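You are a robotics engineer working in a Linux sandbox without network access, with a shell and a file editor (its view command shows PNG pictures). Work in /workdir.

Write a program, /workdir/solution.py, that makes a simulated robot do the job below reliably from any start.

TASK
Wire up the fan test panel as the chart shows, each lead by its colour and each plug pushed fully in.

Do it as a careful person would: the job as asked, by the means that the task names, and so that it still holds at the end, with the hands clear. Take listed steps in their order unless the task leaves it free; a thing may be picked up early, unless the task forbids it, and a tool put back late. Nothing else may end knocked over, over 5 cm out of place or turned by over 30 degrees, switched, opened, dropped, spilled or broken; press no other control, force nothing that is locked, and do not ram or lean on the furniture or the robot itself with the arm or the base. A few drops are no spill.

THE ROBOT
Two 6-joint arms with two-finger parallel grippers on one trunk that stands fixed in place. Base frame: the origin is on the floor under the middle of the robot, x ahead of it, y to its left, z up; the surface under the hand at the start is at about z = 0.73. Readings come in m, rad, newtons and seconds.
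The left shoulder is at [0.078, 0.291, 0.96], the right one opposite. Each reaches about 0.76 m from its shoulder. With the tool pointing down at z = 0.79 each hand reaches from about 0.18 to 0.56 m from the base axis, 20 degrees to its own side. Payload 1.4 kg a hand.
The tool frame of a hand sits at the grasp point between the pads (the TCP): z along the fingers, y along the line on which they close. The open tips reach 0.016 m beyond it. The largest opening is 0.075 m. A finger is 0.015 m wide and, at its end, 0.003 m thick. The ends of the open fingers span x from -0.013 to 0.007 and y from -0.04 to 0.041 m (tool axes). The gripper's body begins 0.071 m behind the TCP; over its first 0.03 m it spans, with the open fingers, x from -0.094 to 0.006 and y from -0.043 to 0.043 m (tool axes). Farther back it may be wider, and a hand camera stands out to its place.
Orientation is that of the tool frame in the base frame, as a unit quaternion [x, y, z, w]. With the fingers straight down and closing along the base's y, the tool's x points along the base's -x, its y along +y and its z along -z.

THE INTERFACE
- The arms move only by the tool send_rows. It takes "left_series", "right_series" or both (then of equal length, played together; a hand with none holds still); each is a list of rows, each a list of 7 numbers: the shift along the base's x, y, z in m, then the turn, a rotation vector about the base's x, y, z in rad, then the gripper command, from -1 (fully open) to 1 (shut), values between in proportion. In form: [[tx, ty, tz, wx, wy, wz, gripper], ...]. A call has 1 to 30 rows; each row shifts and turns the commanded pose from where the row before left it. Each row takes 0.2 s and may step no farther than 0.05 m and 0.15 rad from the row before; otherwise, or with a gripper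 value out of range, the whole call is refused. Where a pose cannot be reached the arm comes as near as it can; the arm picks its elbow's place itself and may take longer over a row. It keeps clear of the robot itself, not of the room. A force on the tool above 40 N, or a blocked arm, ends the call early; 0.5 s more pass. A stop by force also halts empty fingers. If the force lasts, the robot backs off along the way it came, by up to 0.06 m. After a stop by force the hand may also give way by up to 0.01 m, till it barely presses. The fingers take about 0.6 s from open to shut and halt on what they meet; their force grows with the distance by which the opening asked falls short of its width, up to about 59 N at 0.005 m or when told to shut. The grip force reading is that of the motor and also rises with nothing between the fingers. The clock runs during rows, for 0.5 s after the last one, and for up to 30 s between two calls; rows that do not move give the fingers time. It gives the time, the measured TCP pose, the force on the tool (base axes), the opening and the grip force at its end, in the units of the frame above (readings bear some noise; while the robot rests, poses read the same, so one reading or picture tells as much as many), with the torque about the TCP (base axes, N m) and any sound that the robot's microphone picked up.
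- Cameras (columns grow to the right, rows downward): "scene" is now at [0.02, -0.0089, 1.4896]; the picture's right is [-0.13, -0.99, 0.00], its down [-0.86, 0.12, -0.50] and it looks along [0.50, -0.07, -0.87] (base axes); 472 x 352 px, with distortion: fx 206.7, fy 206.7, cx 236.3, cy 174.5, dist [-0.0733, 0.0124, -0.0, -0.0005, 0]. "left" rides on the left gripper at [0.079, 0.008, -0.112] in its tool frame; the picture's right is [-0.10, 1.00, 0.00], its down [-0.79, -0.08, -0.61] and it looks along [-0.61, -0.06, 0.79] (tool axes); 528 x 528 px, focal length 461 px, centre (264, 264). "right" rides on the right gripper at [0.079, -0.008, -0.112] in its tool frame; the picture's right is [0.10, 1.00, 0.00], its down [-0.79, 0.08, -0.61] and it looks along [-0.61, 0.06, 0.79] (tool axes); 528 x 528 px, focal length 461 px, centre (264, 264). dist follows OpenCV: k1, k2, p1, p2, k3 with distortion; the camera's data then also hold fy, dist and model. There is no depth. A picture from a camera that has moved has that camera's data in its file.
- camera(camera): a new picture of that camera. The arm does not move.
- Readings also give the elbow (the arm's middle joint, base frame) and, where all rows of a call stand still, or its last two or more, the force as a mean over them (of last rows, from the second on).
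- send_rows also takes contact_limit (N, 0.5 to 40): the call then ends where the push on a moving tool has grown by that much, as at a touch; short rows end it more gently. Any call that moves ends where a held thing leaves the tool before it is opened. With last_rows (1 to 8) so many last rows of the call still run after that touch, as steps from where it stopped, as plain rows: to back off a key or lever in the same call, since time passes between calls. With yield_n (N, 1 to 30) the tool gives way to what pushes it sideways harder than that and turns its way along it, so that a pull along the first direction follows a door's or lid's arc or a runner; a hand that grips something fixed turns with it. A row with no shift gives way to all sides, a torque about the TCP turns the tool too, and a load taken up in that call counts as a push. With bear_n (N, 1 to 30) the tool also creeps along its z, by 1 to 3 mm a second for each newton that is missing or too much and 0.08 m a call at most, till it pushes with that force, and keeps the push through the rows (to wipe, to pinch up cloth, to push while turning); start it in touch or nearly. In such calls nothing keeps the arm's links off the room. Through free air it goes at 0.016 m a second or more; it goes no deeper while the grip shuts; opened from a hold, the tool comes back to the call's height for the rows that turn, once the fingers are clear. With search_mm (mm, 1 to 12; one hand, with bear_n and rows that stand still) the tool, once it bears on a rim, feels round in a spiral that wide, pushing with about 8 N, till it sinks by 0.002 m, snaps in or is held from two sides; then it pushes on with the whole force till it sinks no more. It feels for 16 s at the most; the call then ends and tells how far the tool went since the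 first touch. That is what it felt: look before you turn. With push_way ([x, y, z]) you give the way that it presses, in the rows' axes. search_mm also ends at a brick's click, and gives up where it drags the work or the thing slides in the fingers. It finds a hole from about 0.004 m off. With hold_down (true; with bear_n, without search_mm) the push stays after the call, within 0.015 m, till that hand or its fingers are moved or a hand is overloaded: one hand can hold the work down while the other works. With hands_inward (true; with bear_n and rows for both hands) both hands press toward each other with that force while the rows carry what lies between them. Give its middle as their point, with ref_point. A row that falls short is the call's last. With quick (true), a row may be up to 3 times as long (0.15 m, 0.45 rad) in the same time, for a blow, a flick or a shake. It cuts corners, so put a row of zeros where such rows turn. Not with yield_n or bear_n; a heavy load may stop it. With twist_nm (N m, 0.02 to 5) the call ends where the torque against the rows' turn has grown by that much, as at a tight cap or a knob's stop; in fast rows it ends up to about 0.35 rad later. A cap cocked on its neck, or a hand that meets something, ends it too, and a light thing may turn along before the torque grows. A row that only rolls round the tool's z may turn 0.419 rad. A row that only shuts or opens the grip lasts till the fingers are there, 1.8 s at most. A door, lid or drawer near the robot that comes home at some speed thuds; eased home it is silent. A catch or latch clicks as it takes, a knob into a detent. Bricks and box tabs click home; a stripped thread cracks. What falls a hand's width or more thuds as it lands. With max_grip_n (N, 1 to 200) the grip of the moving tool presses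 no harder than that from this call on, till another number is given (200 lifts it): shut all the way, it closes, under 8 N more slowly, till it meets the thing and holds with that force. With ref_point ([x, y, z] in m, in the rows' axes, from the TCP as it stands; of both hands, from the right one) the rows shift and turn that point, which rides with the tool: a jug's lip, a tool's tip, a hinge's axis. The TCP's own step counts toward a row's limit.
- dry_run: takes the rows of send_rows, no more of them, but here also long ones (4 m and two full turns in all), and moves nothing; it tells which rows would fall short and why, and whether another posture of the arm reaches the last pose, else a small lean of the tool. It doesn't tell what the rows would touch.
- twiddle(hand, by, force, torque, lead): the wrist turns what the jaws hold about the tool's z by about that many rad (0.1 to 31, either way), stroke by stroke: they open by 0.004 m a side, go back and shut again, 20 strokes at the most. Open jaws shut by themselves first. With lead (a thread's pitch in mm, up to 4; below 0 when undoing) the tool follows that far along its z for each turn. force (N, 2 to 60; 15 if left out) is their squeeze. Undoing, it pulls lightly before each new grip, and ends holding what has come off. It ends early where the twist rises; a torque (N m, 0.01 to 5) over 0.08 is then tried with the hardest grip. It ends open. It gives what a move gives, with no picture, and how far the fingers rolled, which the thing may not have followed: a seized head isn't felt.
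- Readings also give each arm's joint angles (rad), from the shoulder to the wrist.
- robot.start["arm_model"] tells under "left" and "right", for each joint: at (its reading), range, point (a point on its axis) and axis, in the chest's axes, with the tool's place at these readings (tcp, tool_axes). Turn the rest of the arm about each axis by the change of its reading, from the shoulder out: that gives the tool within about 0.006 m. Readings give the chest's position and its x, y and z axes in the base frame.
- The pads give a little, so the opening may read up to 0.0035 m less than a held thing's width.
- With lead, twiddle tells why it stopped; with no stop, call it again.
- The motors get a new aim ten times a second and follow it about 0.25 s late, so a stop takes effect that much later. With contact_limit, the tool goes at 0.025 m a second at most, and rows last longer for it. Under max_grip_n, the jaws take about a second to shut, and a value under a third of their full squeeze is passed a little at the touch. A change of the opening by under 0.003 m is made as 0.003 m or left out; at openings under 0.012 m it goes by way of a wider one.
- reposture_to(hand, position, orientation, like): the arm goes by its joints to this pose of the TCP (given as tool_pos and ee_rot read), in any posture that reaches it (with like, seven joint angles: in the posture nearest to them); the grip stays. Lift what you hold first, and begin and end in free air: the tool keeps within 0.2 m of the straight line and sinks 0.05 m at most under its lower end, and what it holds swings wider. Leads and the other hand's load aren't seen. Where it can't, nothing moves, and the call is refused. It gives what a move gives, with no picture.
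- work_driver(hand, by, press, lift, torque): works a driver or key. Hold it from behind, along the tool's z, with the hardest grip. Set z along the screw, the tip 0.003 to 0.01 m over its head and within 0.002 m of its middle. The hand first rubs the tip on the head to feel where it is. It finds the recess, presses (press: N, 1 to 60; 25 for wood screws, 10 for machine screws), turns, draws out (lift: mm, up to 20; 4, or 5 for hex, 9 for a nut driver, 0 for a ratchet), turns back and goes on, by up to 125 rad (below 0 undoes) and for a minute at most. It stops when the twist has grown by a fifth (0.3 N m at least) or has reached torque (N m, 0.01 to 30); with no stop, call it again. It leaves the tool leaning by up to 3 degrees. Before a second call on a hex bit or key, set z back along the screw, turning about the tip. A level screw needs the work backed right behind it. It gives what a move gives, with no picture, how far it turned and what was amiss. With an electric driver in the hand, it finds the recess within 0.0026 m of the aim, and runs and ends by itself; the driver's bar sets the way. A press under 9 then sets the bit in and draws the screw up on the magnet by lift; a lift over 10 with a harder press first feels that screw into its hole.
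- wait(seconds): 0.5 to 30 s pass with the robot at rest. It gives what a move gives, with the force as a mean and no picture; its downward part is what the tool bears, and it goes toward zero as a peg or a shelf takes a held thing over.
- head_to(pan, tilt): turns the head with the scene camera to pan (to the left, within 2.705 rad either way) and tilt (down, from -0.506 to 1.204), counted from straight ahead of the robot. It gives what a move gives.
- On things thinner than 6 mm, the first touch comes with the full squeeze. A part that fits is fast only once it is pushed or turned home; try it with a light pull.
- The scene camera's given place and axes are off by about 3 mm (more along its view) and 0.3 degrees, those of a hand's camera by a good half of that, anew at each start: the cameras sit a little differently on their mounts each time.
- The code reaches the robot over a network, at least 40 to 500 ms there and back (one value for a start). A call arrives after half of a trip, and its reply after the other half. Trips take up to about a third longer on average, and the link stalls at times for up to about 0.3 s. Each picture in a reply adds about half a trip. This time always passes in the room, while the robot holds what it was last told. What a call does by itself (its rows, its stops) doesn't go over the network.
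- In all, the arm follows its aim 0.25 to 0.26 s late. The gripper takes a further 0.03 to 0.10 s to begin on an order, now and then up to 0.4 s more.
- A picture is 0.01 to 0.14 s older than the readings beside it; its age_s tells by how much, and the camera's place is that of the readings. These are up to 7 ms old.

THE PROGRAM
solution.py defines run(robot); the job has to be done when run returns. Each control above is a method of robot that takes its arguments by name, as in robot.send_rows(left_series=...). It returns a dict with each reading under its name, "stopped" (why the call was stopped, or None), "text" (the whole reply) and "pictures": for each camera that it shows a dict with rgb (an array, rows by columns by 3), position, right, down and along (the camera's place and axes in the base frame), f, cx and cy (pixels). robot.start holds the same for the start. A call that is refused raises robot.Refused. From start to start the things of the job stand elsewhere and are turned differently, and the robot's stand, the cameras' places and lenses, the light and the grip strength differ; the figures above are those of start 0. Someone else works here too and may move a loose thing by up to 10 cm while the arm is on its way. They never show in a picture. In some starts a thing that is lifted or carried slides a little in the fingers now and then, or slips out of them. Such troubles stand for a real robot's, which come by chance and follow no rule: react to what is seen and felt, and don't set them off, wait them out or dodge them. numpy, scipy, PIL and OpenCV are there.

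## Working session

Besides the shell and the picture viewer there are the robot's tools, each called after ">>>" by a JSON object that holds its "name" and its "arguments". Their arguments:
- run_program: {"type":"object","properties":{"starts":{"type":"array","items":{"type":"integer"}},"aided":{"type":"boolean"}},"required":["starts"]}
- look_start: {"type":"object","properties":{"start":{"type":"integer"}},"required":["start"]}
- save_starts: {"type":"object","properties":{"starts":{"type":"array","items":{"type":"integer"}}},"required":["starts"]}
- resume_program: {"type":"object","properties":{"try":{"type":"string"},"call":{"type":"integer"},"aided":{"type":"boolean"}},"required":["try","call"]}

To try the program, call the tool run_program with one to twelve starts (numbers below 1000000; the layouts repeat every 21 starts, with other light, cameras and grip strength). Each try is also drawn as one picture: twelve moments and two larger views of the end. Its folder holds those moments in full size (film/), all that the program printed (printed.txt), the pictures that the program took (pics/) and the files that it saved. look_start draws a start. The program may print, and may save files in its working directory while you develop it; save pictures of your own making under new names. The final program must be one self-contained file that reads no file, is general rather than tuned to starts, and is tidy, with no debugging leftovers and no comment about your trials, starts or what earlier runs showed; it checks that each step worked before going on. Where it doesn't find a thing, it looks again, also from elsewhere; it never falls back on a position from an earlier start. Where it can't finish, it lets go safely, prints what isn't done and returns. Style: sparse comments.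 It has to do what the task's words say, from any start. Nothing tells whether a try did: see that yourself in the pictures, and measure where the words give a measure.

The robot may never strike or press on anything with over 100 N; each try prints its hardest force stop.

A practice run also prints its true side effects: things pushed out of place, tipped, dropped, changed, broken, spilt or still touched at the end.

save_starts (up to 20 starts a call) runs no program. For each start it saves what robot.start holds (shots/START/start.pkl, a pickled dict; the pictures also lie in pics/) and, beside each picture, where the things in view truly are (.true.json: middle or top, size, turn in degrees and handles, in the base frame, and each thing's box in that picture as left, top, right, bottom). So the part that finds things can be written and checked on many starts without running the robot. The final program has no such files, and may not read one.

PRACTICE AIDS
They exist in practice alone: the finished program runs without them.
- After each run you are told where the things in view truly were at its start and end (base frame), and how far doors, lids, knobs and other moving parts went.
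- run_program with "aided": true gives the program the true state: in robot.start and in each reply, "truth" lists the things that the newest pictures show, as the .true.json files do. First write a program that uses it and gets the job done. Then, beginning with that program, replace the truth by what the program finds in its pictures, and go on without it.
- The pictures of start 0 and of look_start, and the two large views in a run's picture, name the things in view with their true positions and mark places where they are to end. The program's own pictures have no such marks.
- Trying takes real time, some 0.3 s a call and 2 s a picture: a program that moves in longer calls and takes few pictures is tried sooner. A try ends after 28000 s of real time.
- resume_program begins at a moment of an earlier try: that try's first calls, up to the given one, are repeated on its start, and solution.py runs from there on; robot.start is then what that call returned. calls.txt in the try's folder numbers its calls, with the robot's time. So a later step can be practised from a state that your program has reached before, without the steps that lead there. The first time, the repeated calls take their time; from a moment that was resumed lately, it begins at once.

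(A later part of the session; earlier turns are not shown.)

```bash
cd /workdir && sed -n 1,400p src/e_task.py
```

```text
PITCH = np.radians(34)
OPENING = 0.026
SKEWS = 0.0, 0.3, -0.3, 0.6, -0.6
CARRY_Z = 0.085
CORD_REACH = 0.3
TOUCH = 5.0
EMPTY = 0.0003
# How far the arm gives under a push without its readings showing it, in m for each newton.
FLEX = 0.00028
# A plug jams when its tail rides high, and the wrist gives that way under the push.
NOSE_UP = unit(X + 0.03 * Z)
# Pushes in the order they are tried: the force ahead, the shares of it that bear down, the sway sideways.
PUSHES = [(23, np.linspace(-0.04, 0.24, 6), 0), (21, np.linspace(0.1, 0.4, 12), 3.5), (27, [0.15] * 3, 0),
          (22, np.linspace(0.2, -0.2, 12), 3.5), (31, [0.2] * 3, 0), (34, [0.05] * 3, 0)]
FIRST_LOOKS = [(-0.15, 0.25, 0.15, 30), (-0.15, 0.14, 0.17, 15), (-0.11, 0.2, 0.09, 30), (-0.15, 0.22, 0.17, 15),
               (-0.15, 0.28, 0.17, 20), (-0.15, 0.17, 0.16, 25), (-0.15, 0.26, 0.17, 15), (-0.15, 0.195, 0.17, 20)]


class Hold:
    """A way for an arm to hold a lead: by the barrel, or by the cord at a length behind the shoulder.

    skew is the hand's yaw against the plug's; the pads turn the plug into line as they shut.
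    """

    def __init__(self, arm, pitch=PITCH, skew=0.0, length=None):
        self.arm, self.pitch, self.skew, self.length = arm, pitch, skew, length
        self.opening = 0.016 if length else max(OPENING, 0.02 + 0.022 * abs(np.sin(skew)))

    @property
    def shut(self):
        return Hold(self.arm, self.pitch, np.pi * round(self.skew / np.pi), self.length)

    def pose(self, plug, up=0.0, back=0.0):
        shift = up * Z - back * heading(plug.yaw)
        if self.length:
            R = attitude(plug.yaw + self.skew, self.pitch)
            p = plug.shoulder - heading(plug.yaw) * self.length - R @ (FINGER[4] + FINGER[5]) / 2
            return np.r_[p[:2], 0.014] + shift, R
        offset = np.array([-0.017, 0, 0.0105]) + np.array([0.02, 0, 0.004]) * (PITCH - self.pitch)
        p = plug.points(turn(Z * self.skew) @ offset - X * BARREL / 2)
        return p + shift, attitude(plug.yaw + self.skew, self.pitch * (1 - np.cos(self.skew) * plug.tilt / PITCH))

    @property
    def hanging(self):
        """How high the hand has to rise for the plug to come clear of the other leads."""
        return self.length + PIN if self.length else CARRY_Z - 0.017

    def laying(self, plug):
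        """Poses that lay the held plug down there; a hanging one touches first and is drawn back."""
        if self.length:
            return [self.pose(plug, self.hanging * t + 0.005, -0.01 - 0.6 * self.length * t) for t in (1, 0.5, 0)] + [self.pose(plug, 0.005)]
        return [self.pose(plug, up) for up in (self.hanging, 0.03, 0.001)]

    def fits(self, plug, boxes):
        return (min(clearance(self.pose(plug, up), self.opening, boxes) for up in (0, 0.015)) > 0.004
                and clearance(self.pose(plug), self.opening, PANEL[1:2]) > (0.004 if self.pitch == PITCH else 0.018)
                and self.arm.reaches(self.pose(plug), self.pose(plug, self.hanging)))


def plug_pose(held, tip):
    """The tool's pose in which the held plug points at the panel with its pin ending there."""
    R = attitude(0, PITCH)
    R = turn(np.cross(R @ held.way, NOSE_UP)) @ R
    return tip - R @ held.tip, R


def plug_boxes(k):
    """Boxes round a wired plug's barrel and its stiff tail."""
    return [socket(k) + np.array([[-length, -half, -half], [0, half, half]]) for length, half in ((BARREL, RADIUS), (0.05, 0.0035))]


def overhung(k, plug):
    """How nearly a plug in this socket would have its cord hang over a loose plug."""
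    return np.exp(-((plug.middle[1] - SOCKET_Y[k]) / 0.04) ** 2) * ramp(plug.middle[0], -0.16, -0.1)


def hindrance(sockets, plug):
    """How much a lead wired to these sockets would lie in the way of a loose plug."""
    middle, half = SOCKET_Y[sockets].mean(), abs(np.diff(SOCKET_Y[sockets])[0]) / 2
    angles = np.linspace(0, np.pi, 40)
    loop = np.c_[-0.03 - np.sqrt(max(0.19 ** 2 - half ** 2, 0.001)) * np.sin(angles), middle + half * np.cos(angles)]
    apart = np.linalg.norm(loop - plug.middle[:2], axis=1).min()
    beside = ramp(plug.middle[0], -0.09, -0.05) * ramp(abs(plug.middle[1] - SOCKET_Y[sockets]).min(), 0.09, 0.05)
    return max(np.exp(-(apart / 0.03) ** 2), 0.8 * beside) + 0.3 * (abs(plug.middle[1] - middle) < half)


def hoisting(arm, start, landing):
    """Poses that raise a lead by its plug till the other one hangs free, and let that down at the landing."""
    def at(x, y, z, pitch):
        return np.array([x, y, z]), attitude(0, pitch)

    for top, y in itertools.product((0.47, 0.42), np.linspace(start, landing, 4)):
        poses = [at(-0.12, y, 0.25, PITCH), at(-0.12, y, top, 1.05), at(-0.07, landing, top, 1.05),
                 at(-0.16, landing, 0.33, 0.85), at(-0.17, landing, 0.2, PITCH)]
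        if arm.reaches(*poses):
            return poses
    return None


class Bench:
    """What the robot knows of the panel and the leads, and how it looks for more."""

    def __init__(self, robot):
        self.robot = robot
        chest = np.array(robot.start['chest position'])
        chains = {side: Chain(robot.start['arm_model'][side], chest) for side in ('left', 'right')}
        self.calibration = Calibration(chains)
        self.arms = [Arm(robot, side, chain, self.calibration) for side, chain in chains.items()]
        self.lettering = Lettering()
        self.chart = None
        self.taken, self.snapped, self.done = set(), set(), set()
        self.places, self.tried, self.laid, self.trapped = {}, [], None, {}
        self.steps, self.failures, self.pulls = 0, 0, []

    @property
    def boxes(self):
        return PANEL + [WALL] + [box for k in self.taken for box in plug_boxes(k)]

    def sockets(self, colour):
        return [k for k, own in enumerate(self.chart) if own == colour]

    def free_sockets(self, colour):
        return [k for k in self.sockets(colour) if k not in self.taken]

    def together(self, rows, settle=0):
        count = max(map(len, rows)) + settle
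        reply = self.robot.send_rows(**{arm.side + '_series': own + arm.still(count - len(own))
                                        for arm, own in zip(self.arms, rows)})
        for arm in self.arms:
            arm.take_in(reply)

    def rest_joints(self, arm):
        return arm.chain.inverse(np.array([0.27, 0.47 * arm.sign, 1.02]), attitude(0, 0.25), arm.chain.at)

    def park(self, arm):
        if not arm.parked:
            goal = self.calibration.pose(arm.side, self.rest_joints(arm), np.zeros(2))
            arm.move(*arm.route(goal, self.boxes))
            arm.parked = True

    def use(self, arm):
        for other in self.arms:
            if other is not arm:
                self.park(other)

    def nearest_arms(self, place):
        side = self.calibration.to_base(place, np.eye(3))[0][1]
        return sorted(self.arms, key=lambda arm: -arm.sign * side)

    def head_view(self):
        view = View(self.robot.camera(camera='scene')['pictures']['scene'])
        view.p, view.R = self.calibration.to_panel(view.p, view.R)
        return view

    def find_panel(self):
        self.together([arm.rows_to(self.rest_joints(arm)) for arm in self.arms])
        for pan, tilt in ((0.0, 0.9), (0.2, 0.8), (-0.2, 0.8), (0.0, 0.7), (0.35, 0.9), (0.1, 1.0)):
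            self.robot.head_to(pan=pan, tilt=tilt)
            view = View(self.robot.camera(camera='scene')['pictures']['scene'])
            score, origin, yaw = locate_panel(view)
            note('panel', score, origin * 1000, yaw)
            self.calibration.x[:4] = *origin, yaw
            view.p, view.R = self.calibration.to_panel(view.p, view.R)
            self.chart = read_chart(view) if score > 0.1 else None
            if self.chart:
                return self.note_places(view)
        raise Setback('the panel or its chart was not found')

    def note_places(self, view):
        """Rough places of the loose plugs from a head picture; the table's rim and the robot's shadows count for less."""
        for arm in self.arms:
            hand = view.project(hand_points(*arm.pose, arm.width)).astype(np.int32)
            cv2.fillConvexPoly(view.free, cv2.convexHull(hand), 0)
        for colour in {self.chart[k] for k in range(len(NAMES)) if k not in self.taken}:
            plugs = find_plugs(view, colour, self.boxes, (-0.1, 0.03), (0.2, 0.54))
            for plug in plugs:
                plug.score *= ramp(abs(plug.middle[1]), 0.7, 0.4) * ramp(plug.middle[0], -0.4, -0.18)
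            self.places[colour] = sorted(plugs, key=lambda plug: -plug.score)[:4]
            note(colour, *[np.r_[plug.middle[:2] * 1000, np.degrees(plug.yaw), plug.score] for plug in self.places[colour]])
        show(view, *[plug for plugs in self.places.values() for plug in plugs[:2]], tag='scene')

    def calibrate(self):
        """Both hands look at the panel from several sides, till each has made it out three times."""
        shots = {arm: [] for arm in self.arms}
        middle = -self.calibration.x[1]
        for count, (x, y, z, pitch) in enumerate(FIRST_LOOKS):
            self.together([arm.rows((np.array([x, y * arm.sign + middle / 2, z]), attitude(0, np.radians(pitch))), grip=GAP * (count == 0))
                           for arm in self.arms], settle=2)
            for arm, own in shots.items():
                own.append(arm.shoot())
                if count == 1:
                    arm.mount = locate_fingers([shot[:2] for shot in own], arm.mount)
                if count:
                    own[:] = [shot for shot in own[::-1] if not self.look(arm, shot).registered]
            if all(count + 1 - len(own) >= 3 for own in shots.values()):
                return

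    def look(self, arm, shot=None):
        view = arm.look(self.lettering, shot)
        if view.registered and len(view.empty) >= 3 and not self.taken and not arm.held:
            self.lettering.learn(view)
        show(view)
        return view

    def overview_pose(self, arm, place):
        out = self.calibration.to_base(place, np.eye(3))[0] - arm.chain.points[0]
        for share, pitch, back in itertools.product((0, 0.5, 1), (0, 10, 20), (0.06, 0.02, 0.1, -0.02)):
            yaw = share * np.arctan2(out[1], out[0])
            p = place - heading(yaw) * (back + 0.003 * pitch)
            pose = np.array([min(p[0], -0.1), min(p[1], 0.55), 0.165]), attitude(yaw, np.radians(pitch))
            if arm.reaches(pose) and clearance(pose, GAP, self.boxes) > 0.015:
                return pose
        return None

    def overview(self, arms, place):
        """A view from above by the first of these arms that gets there."""
        for arm in arms:
            pose = self.overview_pose(arm, place)
            if pose:
                self.use(arm)
                arm.move(*arm.route(pose, self.boxes), grip=GAP, settle=1)
                return self.look(arm)
        return None

    def tries_at(self, plug):
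        return sum(old.colour == plug.colour and norm(old.middle - plug.middle) < 0.015 for old in self.tried)

    def survey(self, colour, arms, place):
        """Looks from above for loose plugs of that colour. Gives the view and the plugs."""
        view = self.overview(arms, place)
        plugs = lying_plugs(view, colour, self.boxes, place, 0.17) if view else []
        note('found', colour, *[np.r_[plug.middle * 1000, np.degrees(plug.yaw), plug.score] for plug in plugs])
        show(view, *plugs, tag='lying ' + colour) if view else None  # dev
        plugs = [plug for plug in plugs if plug.score > 0.7 * plugs[0].score][:len(self.free_sockets(colour))]
        others = [old for old in self.places[colour] if all(norm(old.middle - plug.middle) > 0.025 for plug in plugs)]
        for old in others:
            if len(plugs) == len(self.free_sockets(colour)):
                old.score = 0.0
            elif norm(old.middle - place) < 0.12:
                old.score *= 0.4
        self.places[colour] = plugs + [old for old in others if old.score > 0.12]
        return view, [plug for plug in plugs if self.tries_at(plug) < 4]

    def refresh(self):
        for arm in self.arms:
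            self.park(arm)
        self.note_places(self.head_view())

    def search_places(self, colour):
        """Where to look for a lead's plugs: where they last were, where the head sees them, then everywhere."""
        for fresh in (False, True):
            if fresh:
                self.refresh()
            hints = list(self.places[colour])
            while hints:
                near = [plug for plug in hints if norm(plug.middle - hints[0].middle) < 0.12][:2]
                hints = [plug for plug in hints if plug not in near]
                yield np.mean([plug.middle for plug in near], 0), near
        for y, x in itertools.product(np.arange(0.5, -0.51, -0.125), (-0.06, -0.22)):
            if all(abs(y - SOCKET_Y[k]) < 0.42 for k in self.taken.intersection(self.sockets(colour))):
                yield np.array([x, y, AXIS_Z]), []

    def socket_gaps(self, view, sockets):
        """For each of these sockets in full view, how far its plug stands off the face; infinite if it is empty."""
        gaps = {}
        for k in sockets if view.registered else []:
            if k in view.empty:
                gaps[k] = np.inf
            elif (view.at(view.project(socket(k) - np.outer([0, 0.02, 0.04], X)), view.free) > 0.99).all():
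                fit = fit_plug(view, Plug(self.chart[k], socket(k) - 0.002 * X, X), [0.004, 0.0004, 0.0004, 0.02, 0.02], False)
                if fit and fit.score > 0.7:
                    gaps[k] = -fit.shoulder[0]
        note('gaps', {NAMES[k]: round(gap * 1000, 1) for k, gap in gaps.items()})
        return gaps


class Wiring(Bench):
    # Planning

    def traps(self, wired, colour):
        """Whether a wired lead lies over another one that is too short to reach its own sockets if they link."""
        own = SOCKET_Y[self.sockets(wired)]
        return (abs(own.mean() - SOCKET_Y[self.sockets(colour)].mean()) > 0.33
                and any(own.min() - 0.03 < plug.middle[1] < own.max() + 0.03 for plug in self.places[colour][:2]))

    def order(self):
        """The leads in the order in which they get least in each other's way. Black and white are hard to see in a heap."""
        def cost(first, later):
            way = [plug.middle[1] for plug in self.places[first][:2]] + list(SOCKET_Y[self.sockets(first)])
            return (1 if later in HUES else 3) * (self.traps(first, later) + sum(
                hindrance(self.sockets(first), plug) + 0.2 * (min(way) < plug.middle[1] < max(way)) for plug in self.places[later][:2]))

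        costs = {pair: cost(*pair) for pair in itertools.permutations(COLOURS, 2)}
        return min(itertools.permutations(COLOURS), key=lambda order: sum(map(costs.get, itertools.combinations(order, 2))))

    def can_insert(self, arm, k):
        return arm.reaches(*((socket(k) + [x, 0, 0.01], attitude(0, PITCH)) for x in (-0.028, -0.072)), margin=0.12)

    def inserting_hold(self, plug, k, skews=(0.0,)):
        """A hold by which one arm can take the plug straight to the socket, if there is one."""
        arms = [arm for arm in self.nearest_arms((plug.middle + socket(k)) / 2) if self.can_insert(arm, k)]
        holds = (Hold(arm, PITCH, skew) for skew in skews for arm in sorted(arms, key=lambda arm: arm.parked))
        return next((hold for hold in holds if hold.fits(plug, self.boxes)), None)

    def pairing(self, plugs, sockets, trouble=lambda plug: 0.0):
        """Which plug goes first, and where: one that is easy to take, and so that the other is neither crossed nor dragged."""
        def cost(pair):
            plug, k = pair
            total = trouble(plug) + 0.4 * (not self.inserting_hold(plug, k)) + 0.2 * norm(plug.shoulder - socket(k))
            others = [other for other in plugs + self.places[plug.colour] if norm(other.middle - plug.middle) > 0.025]
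            for other, m in itertools.product(others[:1], set(sockets) - {k}):
                side = plug.middle[1] - other.middle[1]
                total += 0.6 * (side * (SOCKET_Y[k] - SOCKET_Y[m]) < 0) + 0.35 * (side * (SOCKET_Y[k] - other.middle[1]) < 0)
                total += 0.5 * ramp(norm(other.shoulder - socket(k)), 0.33, 0.43) + 0.8 * overhung(k, other)
            return total

        return min(itertools.product(plugs, sockets), key=cost)

    def spot(self, colour):
        """A view with loose plugs of that colour in it, and those plugs."""
        for place, hints in self.search_places(colour):
            arms = self.nearest_arms(place)
            if hints:
                plug, k = self.pairing([Plug(colour, hint.shoulder, X) for hint in hints], self.free_sockets(colour))
                hold = self.inserting_hold(plug, k)
                arms.sort(key=lambda arm: not hold or arm is not hold.arm)
                place = place + Y * 0.03 * ((len(self.tried) + 1) % 3 - 1) * bool(self.tries_at(hints[0]))
            view, plugs = self.survey(colour, arms, place)
            if plugs:
                return view, plugs
        self.tried, self.steps = [], self.steps + 2
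        raise Setback(f'no loose {colour} plug was found')

    def spots(self, plug, hold, near):
        """Places on the table, within the cord's reach of these sockets, where the hold can lay the plug."""
        grid = mesh(np.arange(-0.17, -0.05, 0.02), np.arange(-0.44, 0.45, 0.02), AXIS_Z).reshape(-1, 3)
        grid = [p for p in grid if all(norm(p - socket(k)) < CORD_REACH + 0.04 for k in near)]
        hold = hold.shut
        for yaw in (1.3, 1.9) if hold.skew else (0.0, 0.6):
            spots = [Plug(plug.colour, p, heading(np.sign(plug.yaw) * yaw), 1.0) for p in grid]
            spots = [spot for spot in spots if hold.fits(spot, self.boxes) and hold.arm.reaches(hold.laying(spot)[0])]
            if spots:
                return spots
        return []

    def handy(self, spots, k):
        """Those of the spots from which a plug can go straight to socket k, even if it comes to lie a little off."""
        return [spot for spot in spots if all(self.inserting_hold(Plug(spot.colour, spot.shoulder + [dx, dy, 0], heading(yaw)), k)
                                              for dx, dy, yaw in ((0.01, 0.02, -0.2), (-0.01, -0.02, 0.2)))] or spots

    def clearest(self, arm, spots, target):
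        """Of the spots about the one nearest to the target, that with the least lying on it."""
        if not spots:
            raise Setback('no place to put the plug down')
        nearest = min(spots, key=lambda spot: norm(spot.shoulder - target))
        spots = [spot for spot in spots if abs(spot.shoulder[1] - nearest.shoulder[1]) < 0.14]
        view = self.overview([arm], np.mean([spot.middle for spot in spots], 0))
        if view is None:
            return nearest
        lead = np.where(view.free > 0, clutter(view), 0.2)

        def cost(spot):
            patch = view.project(spot.points(mesh(np.arange(-0.05, 0.02, 0.002), np.arange(-0.028, 0.029, 0.002), -0.003)))
            own = sum(overhung(k, spot) for k in self.taken.intersection(self.sockets(spot.colour)))
            return view.at(patch, lead, 0.2).mean() + 0.1 * norm(spot.shoulder - nearest.shoulder) + 0.1 * own

        best = min(spots, key=cost)
        show(view, best, tag='spot')
        return best

    def handy_spot(self, plug, hold, k):
        """A place to lay the plug on its way to socket k."""
        spots = self.spots(plug, hold, [m for m in self.sockets(plug.colour) if m in self.taken or m == k])
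        return self.clearest(hold.arm, self.handy(spots, k), (plug.shoulder + socket(k) - 0.1 * X) / 2)

    def landing(self, colour, start, arm, k):
        """Where a hoisted lead's loose plug is to come down, if the held one goes to socket k."""
        spots = [Plug(colour, np.array([-0.1, y, AXIS_Z]), X, 1.0) for y in SOCKET_Y[k] + np.arange(-0.2, 0.21, 0.02)]
        spots = [spot for spot in spots if hoisting(arm, start, spot.middle[1])]
        other, = set(self.sockets(colour)) - {k}
        return self.clearest(arm, self.handy(spots, other), socket(k) - 0.1 * X) if spots else None

    def cord_hold(self, view, plug, k):
        """A hold on the plug's cord where that lies free, and the plug as if the cord were straight from there."""
        useless = set()
        for again in (False, True):
            if again:
                place = trace_cord(view, plug)[-1]
                view = self.overview(self.nearest_arms(place), place) or view
            stretches = list(free_stretches(view, plug))
            first = 3 * self.failures % max(len(stretches), 1)
            for skew, (length, straight) in itertools.product((0.0, 0.5, -0.5, np.pi), stretches[first:] + stretches[:first]):
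                for arm, pitch in itertools.product(self.nearest_arms(plug.middle), (0.23, 0.0, PITCH)):
                    hold = Hold(arm, pitch, skew, length)
                    if (arm, pitch, hold.shut.skew) not in useless and hold.fits(straight, self.boxes):
                        if self.spots(plug, hold, [k]):
                            show(view, plug, straight, tag='cord')
                            return hold, straight
                        useless.add((arm, pitch, hold.shut.skew))
        return None
```

```bash
cd /workdir && sed -n 400,790p src/e_task.py
```

```text
        return None

    def choose_hold(self, view, plug, k, direct):
        """How to take the plug: by the barrel, or by the cord if the barrel is covered. What has failed is varied."""
        tries = self.failures
        covered = cover(view, plug) / (1 + 0.3 * max(self.steps - tries - 1, 0))
        by_cord = tries % 3 != 2 if covered > 1 else tries % 2 == 1 if covered > 0.4 else tries % 3 == 2
        note('PLAN', plug.colour, plug.shoulder * 1000, np.degrees(plug.yaw), NAMES[k], 'by cord' * int(by_cord), 'try', tries, 'cover', covered)
        holds = (Hold(arm, pitch, skew) for skew in SKEWS + (np.pi,)
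                 for arm in self.nearest_arms(plug.middle) for pitch in (PITCH, 0.25, 0.0))
        hold = direct or next((hold for hold in holds if hold.fits(plug, self.boxes) and self.spots(plug, hold, [k])), None)
        hold, held = (self.cord_hold(view, plug, k) if by_cord or not hold else None) or (hold, plug)
        self.tried.append(plug)
        if not hold:
            raise Setback('no hand gets at the plug')
        note('HOLD', hold.arm.side, hold.pitch, hold.skew, hold.length)
        return hold, held

    # Handling

    def pick(self, hold, plug):
        arm = hold.arm
        self.use(arm)
        way = arm.route(hold.pose(plug, 0.065), self.boxes)
        for _ in range(3):
            arm.move(*way, hold.pose(plug, 0.025), grip=hold.opening, settle=1)
            view = self.look(arm)
            fit = refit(view, plug)
            show(view, fit, tag='hover')
            if fit is None:
                raise Setback('the plug is not where it was seen')
            note('hover', fit.score, (fit.shoulder - plug.shoulder) * 1000, np.degrees(wrap(fit.yaw - plug.yaw)), 'tilt', np.degrees(fit.tilt))
            settled = norm(fit.shoulder - plug.shoulder) < 0.007 and norm(fit.way - plug.way) < 0.12
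            plug, way = fit, []
            if settled:
                break
        arm.reach(hold.pose(plug, 0.012), hold.pose(plug), step=0.012)
        own = plug.into(*arm.pose)
        arm.set_grip(0)
        arm.held = arm.grasped = Plug(plug.colour, own.shoulder * [1, 0, 1], unit(own.way * [1, 0, 1]))
        if not 0.0105 < arm.width < 0.0133:
            raise Setback(f'the grip reads {arm.width * 1000:.1f} mm')
        back = next((back for back in (0.025, 0.012) if arm.reaches(hold.pose(plug, 0, back), hold.pose(plug, hold.hanging, back))), 0)
        arm.move(hold.pose(plug, 0.008, back), hold.pose(plug, hold.hanging, back), step=0.025)
        self.check_held(arm)

    def pinch(self, hold, plug):
        """Takes the cord and draws its plug out from under whatever lies on it."""
        arm = hold.arm
        self.use(arm)
        arm.move(*arm.route(hold.pose(plug, 0.065), self.boxes), hold.pose(plug, 0.03), grip=hold.opening, settle=1)
        view = self.look(arm)
        across = np.arange(-0.014, 0.0141, 0.0005)
        patch = plug.points(mesh(np.linspace(-0.006, 0.006, 5) - hold.length, across, 0))
        profile = gaussian_filter1d(view.at(view.project(patch), colours(view).of[plug.colour] * view.free).mean(0)[:, 0], 3)
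        show(view, plug, tag='hover cord')
        note('cord', profile.max(), across[profile.argmax()] * 1000)
        if profile.max() < 0.4:
            raise Setback('the cord is not where it was seen')
        plug = Plug(plug.colour, plug.points(Y * across[np.argmax(profile - 20 * abs(across))]), plug.way)
        arm.reach(hold.pose(plug, 0.012), hold.pose(plug), step=0.012)
        arm.set_grip(0)
        note('pinched', arm.width * 1000)
        if not 0.0008 < arm.width < 0.006:
            raise Setback(f'the grip on the cord reads {arm.width * 1000:.1f} mm')
        back = next((back for back in (0.06, 0.04, 0.02) if arm.reaches(hold.pose(plug, 0.01, back), hold.pose(plug, hold.hanging, back))), 0)
        arm.move(hold.pose(plug, 0.012, back), hold.pose(plug, hold.hanging, back), step=0.02)
        view = self.look(arm)
        show(view, tag='drawn')
        if arm.width < EMPTY or plug.colour in HUES and not at_fingertips(view, plug.colour):
            raise Setback('the cord is not in the fingers')

    def check_held(self, arm):
        """Looks at the plug in the hand, since it may have slid."""
        view = self.look(arm)
        if arm.width < 0.009:
            raise Setback('the plug has left the fingers')
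        guess = arm.grasped.out_of(*view.tool)
        fit = fit_plug(view, guess, [0.0012, 0.0005, 0.0012, 0.01, 0.02], False)
        wide = fit_plug(view, guess, [0.003, 0.0005, 0.004, 0.01, 0.12], False)
        note('fits', fit and fit.score, wide and wide.score, wide and (wide.tip - guess.tip) * 1000)
        if wide and wide.score > max(0.5, fit.score + 0.25 if fit else 0):
            fit, arm.grasped = wide, wide.into(*view.tool)
            note('SLID', (wide.tip - guess.tip) * 1000)
        show(view, fit, tag='held')
        if not fit or fit.score < 0.52:
            raise Setback('the plug sits badly in the fingers')
        arm.held = fit.into(*view.tool)
        note('held', arm.held.shoulder * 1000, arm.held.way, 'tip', arm.tip * 1000)
        return view

    def carry(self, arm, goal):
        """Poses that take what the hand holds over the wired leads to above the goal, clear of the sockets."""
        p, R = arm.pose
        start, above = ((np.array([min(p[0], -0.1), p[1], max(p[2], CARRY_Z)]), R) for p, R in ((p, R), goal))
        start = start if arm.reaches(start, margin=0.0) else (p, R)
        return [start] + arm.route(above if arm.reaches(above, margin=0.0) else goal, self.boxes, start)

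    def put_down(self, hold, spot):
        poses = hold.shut.laying(spot)
        hold.arm.haul(*self.carry(hold.arm, poses[0]), poses[0])
        hold.arm.move(*poses[1:], step=0.03)
        self.let_go(hold.arm)
        self.places[spot.colour].insert(0, spot)

    def let_go(self, arm):
        """Opens the fingers and draws them off by the first way that is within reach."""
        p, R = arm.pose
        arm.held, arm.push = None, np.zeros(6)
        arm.send(arm.rows_to(arm.q, grip=OPENING - 0.002) + arm.still(2))
        inward = 0.03 * np.sign(self.calibration.to_panel(arm.chain.points[0], R)[0][1] - p[1])
        for back, aside in ((1, 0), (0, 0), (1, inward)):
            poses = (p + R @ [0.008, 0, -0.02] * [back, back, 1], R), (np.r_[p[:2] + [-0.02 * back, aside], max(p[2], 0.05) + 0.045], R)
            if arm.reaches(*poses, margin=0.0):
                return arm.move(*poses, step=0.025)

    def approach(self, arm, k):
        """Ends with the pin just before the socket, the shoulder's backlash taken up the way the push will load it."""
        goal = plug_pose(arm.held, socket(k) + [-0.006, 0, -0.004])
        side = np.sign((self.calibration.to_base(*goal)[0] - arm.chain.points[0])[1])
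        return [(goal[0] + [-0.03, 0.005 * side, 0.01], goal[1]), (goal[0] + [-0.008, 0.004 * side, 0], goal[1]), goal]

    def slide_held(self, arm, view, distance):
        """Moves the estimate of the held plug along the line of sight, where the picture tells least."""
        ray = arm.tip - view.p
        shift = (ray / ray[0] * distance) @ arm.pose[1]
        arm.held, arm.grasped = (Plug(plug.colour, plug.shoulder + shift, plug.way) for plug in (arm.held, arm.grasped))

    def drive(self, arm, k, depth, force, shares=PUSHES[0][1], sway=0.0):
        """Pushes the plug along the socket's axis, rocking it to free a jam. Tells whether it snapped."""
        base, rest = (arm.lead(*plug_pose(arm.held, socket(k) + X * x), arm.q)[0] for x in (depth + FLEX * force, depth))
        rows = [row for n, share in enumerate(shares) for row in arm.loaded(base, force, sway * np.sin(n * np.pi / 3), -share * force)]
        return 'snap' in arm.send(rows + arm.loaded(rest, 1.0) + arm.still(1))[1]

    def touch(self, arm, goal):
        """Sets the pin on the face at the goal."""
        aim = goal
        for tolerance in (0.0016, 0.002, 0.0025, 0.004):
            self.check_held(arm)
            if abs((attitude(0, PITCH) @ arm.held.way)[2]) > 0.25:
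                raise Setback('the plug has turned in the fingers')
            arm.steer(aim)
            arm.press(TOUCH)
            view = self.check_held(arm)
            note('touch', (arm.tip - goal) * 1000)
            depth, aside, up = arm.tip - goal
            if min(depth, abs(up)) > 0.0055:
                raise Setback('the pin is not where it seems to be')
            if view.registered and abs(aside) < tolerance:
                arm.slide(goal[2])
                return view
            aim = aim - 0.3 * Y * np.clip(aside, -0.003, 0.003)
            arm.press(0.0)
        raise Setback('the pin cannot be aimed')

    def enter(self, arm, k):
        """Gets the pin into the socket's mouth. Tells whether it has snapped home already."""
        poses = self.approach(arm, k)
        arm.haul(*self.carry(arm, poses[0]), poses[0])
        for offset in ([0, 0], [0, -0.8], [0, 1.5], [1.8, 0], [-1.8, 0], [0, -2.2]):
            arm.move(*self.approach(arm, k)[1:])
            view = self.touch(arm, socket(k) + np.r_[0, offset[0], offset[1] - 0.4] / 1000)
            touched = arm.tip[0]
            snapped = self.drive(arm, k, 0.006, 13)
            note('test', NAMES[k], 'touched', touched * 1000, 'tip', (arm.tip - socket(k)) * 1000, snapped)
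            if snapped or arm.tip[0] > min(touched + 0.0035, 0.0065):
                return snapped
            self.slide_held(arm, view, float(np.clip(0.001 - touched, -0.002, 0.002)))
        raise Setback('the pin did not find the socket')

    def seat(self, arm, k):
        """Pushes in one way after another till the plug snaps home."""
        for count, push in enumerate(PUSHES):
            snapped = self.drive(arm, k, 0.01, *push)
            off = arm.tip - socket(k)
            note('seat', push[0], 'tip', off * 1000, 'snap' * snapped)
            if snapped or off[0] < 0.003 + 0.0009 * count or norm(off[1:]) > 0.009:
                break
        return snapped

    def press_home(self, arm, k):
        """A plug snaps in a little short of its stop."""
        self.snapped.add(k)
        self.drive(arm, k, 0.01, *PUSHES[0])

    def insert(self, arm, k):
        self.laid = np.array([-0.11, SOCKET_Y[k], AXIS_Z]), k
        snapped = self.enter(arm, k) or self.seat(arm, k)
        note('RESULT', NAMES[k], snapped)
        if not snapped and (arm.tip[0] < 0.007 or norm((arm.tip - socket(k))[1:]) > 0.009):
            raise Setback('the plug did not go in')
        self.taken.add(k)
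        self.steps = 0
        if snapped:
            self.press_home(arm, k)
        self.let_go(arm)
        if not snapped:
            self.inspect([k])

    def inserting_arm(self, k):
        return next((arm for arm in self.nearest_arms(socket(k)) if self.can_insert(arm, k)), self.nearest_arms(socket(k))[0])

    def take_wired(self, arm, k, gap=0.0):
        """Takes hold of a plug that sits in its socket."""
        plug = Plug(self.chart[k], socket(k) - X * gap, X)
        p, R = Hold(arm).pose(plug)
        self.use(arm)
        arm.move(*arm.route((p + [-0.02, 0, 0.045], R), self.boxes), grip=OPENING - 0.002, settle=1)
        self.look(arm)
        arm.reach((p + R @ [0.008, 0, -0.02], R), (p, R), step=0.015)
        own = plug.into(*arm.pose)
        arm.set_grip(0)
        if not 0.0105 < arm.width < 0.0133:
            self.let_go(arm)
            raise Setback('the fingers missed the wired plug')
        arm.held = arm.grasped = Plug(plug.colour, own.shoulder * [1, 0, 1], own.way)

    def pull_out(self, arm, k):
        self.pulls.append(k)
        for force in range(6, 31, 4):
            base = arm.lead(*plug_pose(arm.held, socket(k) + X * (0.011 - FLEX * force)), arm.q)[0]
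            arm.send(arm.loaded(base, -force, 0.0, 0.1 * force) + arm.still(1))
            note('pull', force, 'tip', (arm.tip - socket(k)) * 1000)
            if arm.tip[0] < -0.003 - FLEX * force:
                self.vacate(k)
                arm.move(self.approach(arm, k)[0])
                return self.check_held(arm)
        arm.move(plug_pose(arm.held, socket(k) + X * PIN))
        self.let_go(arm)
        raise Setback('the plug does not come out')

    def vacate(self, k):
        self.taken, self.snapped, self.done = (own - {k} for own in (self.taken, self.snapped, self.done))

    def push_again(self, k, gap):
        """Pushes a plug that sticks once more. If that is no help, a cord may be caught behind it, so it is laid down anew."""
        arm = self.inserting_arm(k)
        self.take_wired(arm, k, gap)
        before = arm.tip[0]
        if self.seat(arm, k) or k in self.snapped and arm.tip[0] < before + 0.002 and gap < 0.0035:
            self.press_home(arm, k)
            self.done.add(k)
        elif self.pulls.count(k) < 2:
            self.pull_out(arm, k)
            raise Setback('the plug does not go home')
        self.let_go(arm)

    def hoist(self, arm, start, landing):
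        note('HOIST', landing.colour, landing.shoulder * 1000)
        arm.haul(*hoisting(arm, start, landing.middle[1]), film=self.film)
        self.places[landing.colour], self.trapped[landing.colour] = [landing], False

    def draw_out(self, colour):
        """Frees a lead's buried loose plug: the wired one is pulled out, lifted high and put back."""
        k, = self.taken.intersection(self.sockets(colour))
        arm, self.tried = self.inserting_arm(k), []
        start = next((plug.middle[1] for plug in self.places[colour] if abs(plug.middle[1] - SOCKET_Y[k]) < 0.2), SOCKET_Y[k])
        note('DRAW', colour, start * 1000)
        landing = self.landing(colour, start, arm, k)
        if not landing:
            raise Setback('the lead cannot be lifted')
        self.take_wired(arm, k)
        self.pull_out(arm, k)
        self.hoist(arm, start, landing)
        self.insert(arm, k)

    def advance(self, colour):
        """One step with a lead: a plug goes into its socket, or to a place from which it can."""
        view, plugs = self.spot(colour)
        free = self.free_sockets(colour)
        plug, k = self.pairing(plugs, free, lambda plug: 0.5 * min(cover(view, plug), 2) + 0.3 * self.tries_at(plug))
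        if self.laid and self.laid[1] in free:
            plug, k = next(((plug, self.laid[1]) for plug in plugs if norm(plug.middle - self.laid[0]) < 0.05), (plug, k))
        self.trapped.setdefault(colour, any(self.traps(self.chart[m], colour) for m in self.taken))
        direct, self.laid = self.inserting_hold(plug, k, SKEWS), None
        hold, held = self.choose_hold(view, plug, k, direct)
        spot = None if hold is direct else self.handy_spot(plug, hold, k)
        lift = self.trapped[colour] and len(free) == 2 and not hold.length and not hold.shut.skew
        landing = lift and self.landing(colour, plug.middle[1], hold.arm, k)
        (self.pinch if hold.length else self.pick)(hold, held)
        self.places[colour].remove(plug)
        if landing:
            self.hoist(hold.arm, plug.middle[1], landing)
        if spot:
            note('MOVE', colour, NAMES[k], 'by cord' if hold.length else 'by barrel', spot.shoulder * 1000)
            self.put_down(hold, spot)
            self.laid = spot.middle, k
        else:
            self.insert(hold.arm, k)
        self.failures = 0

    def wire(self, colour):
        self.steps = self.failures = 0
        for _ in range(16):
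            free = len(self.free_sockets(colour))
            if not free or self.steps > 8:
                return
            if free == 1 and self.steps >= 6:
                self.attempt(self.draw_out, colour)
                self.steps = self.failures = 0
            else:
                self.steps += 1
                self.attempt(self.advance, colour)

    def film(self):  # dev
        show(self.head_view(), tag='film')  # dev

    def recover(self):
        """Lays down whatever a hand holds and lifts the hand."""
        for arm in self.arms:
            p, R = arm.pose
            if arm.grip == 0 and arm.width > EMPTY and p[2] > 0.03:
                for x, own in itertools.product((min(p[0], -0.12), -0.1, p[0], p[0] + 0.04), (R, attitude(0, 0.23))):
                    poses = (np.r_[x, p[1:]], own), (np.r_[x, p[1], 0.021], own)
                    if arm.reaches(*poses, margin=0.0) and clearance(poses[1], OPENING, PANEL) > 0:
                        arm.send(arm.rows(*poses, step=0.03))
                        break
            if arm.held:
                lying = arm.held.out_of(*arm.pose)
                self.places[lying.colour].insert(0, Plug(lying.colour, lying.shoulder, lying.way, 1.0))
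            if arm.grip == 0 or arm.pose[0][2] < 0.08:
                self.let_go(arm)
            arm.held = None

    def attempt(self, step, *arguments):
        try:
            return step(*arguments)
        except Setback as setback:
            note('SETBACK', setback)
            self.failures += 1
            if isinstance(setback, Caught) and self.tried:
                self.trapped[self.tried[-1].colour] = True
        try:
            self.recover()
        except Setback as setback:
            note('SETBACK in recovery', setback)

    def inspect(self, sockets):
        """Looks at the plugs in these sockets; one that has come out is wired anew, one that stands off is pushed again."""
        gaps, self.done = {}, self.done - set(sockets)
        for k, aside in itertools.product(sockets, (0.02, -0.02, 0.05)):
            if k not in gaps:
                place = socket(k) - 0.04 * X - aside * Y
                view = self.attempt(self.overview, self.nearest_arms(place), place)
                gaps = {**(self.socket_gaps(view, sockets) if view else {}), **gaps}
                show(view, tag='inspect') if view else None  # dev
        for k in sockets:
            if gaps.get(k) == np.inf:
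                self.vacate(k)
            elif k in self.snapped and gaps.get(k, 0) < 0.0018:
                self.done.add(k)
            else:
                note('PUSH AGAIN', NAMES[k], gaps.get(k))
                self.attempt(self.push_again, k, max(gaps.get(k, 0.003), 0))

    def work(self):
        self.find_panel()
        self.calibrate()
        order = self.order()
        note('ORDER', order)
        for _ in range(4):
            for colour in order:
                if self.free_sockets(colour) and self.taken:
                    self.attempt(self.refresh)
                self.wire(colour)
            self.inspect(sorted(self.taken))
            if len(self.done) == len(NAMES):
                break
        for arm in self.arms:
            self.attempt(self.park, arm)
        show(self.head_view(), tag='end')  # dev


def run(robot):
    job = Wiring(robot)
    try:
        job.work()
    except Setback as setback:
        print('Stopped:', setback)
    missing = [name for k, name in enumerate(NAMES) if k not in job.done]
    print('Not done: ' + ', '.join(missing) if missing else 'All leads are wired.')
```

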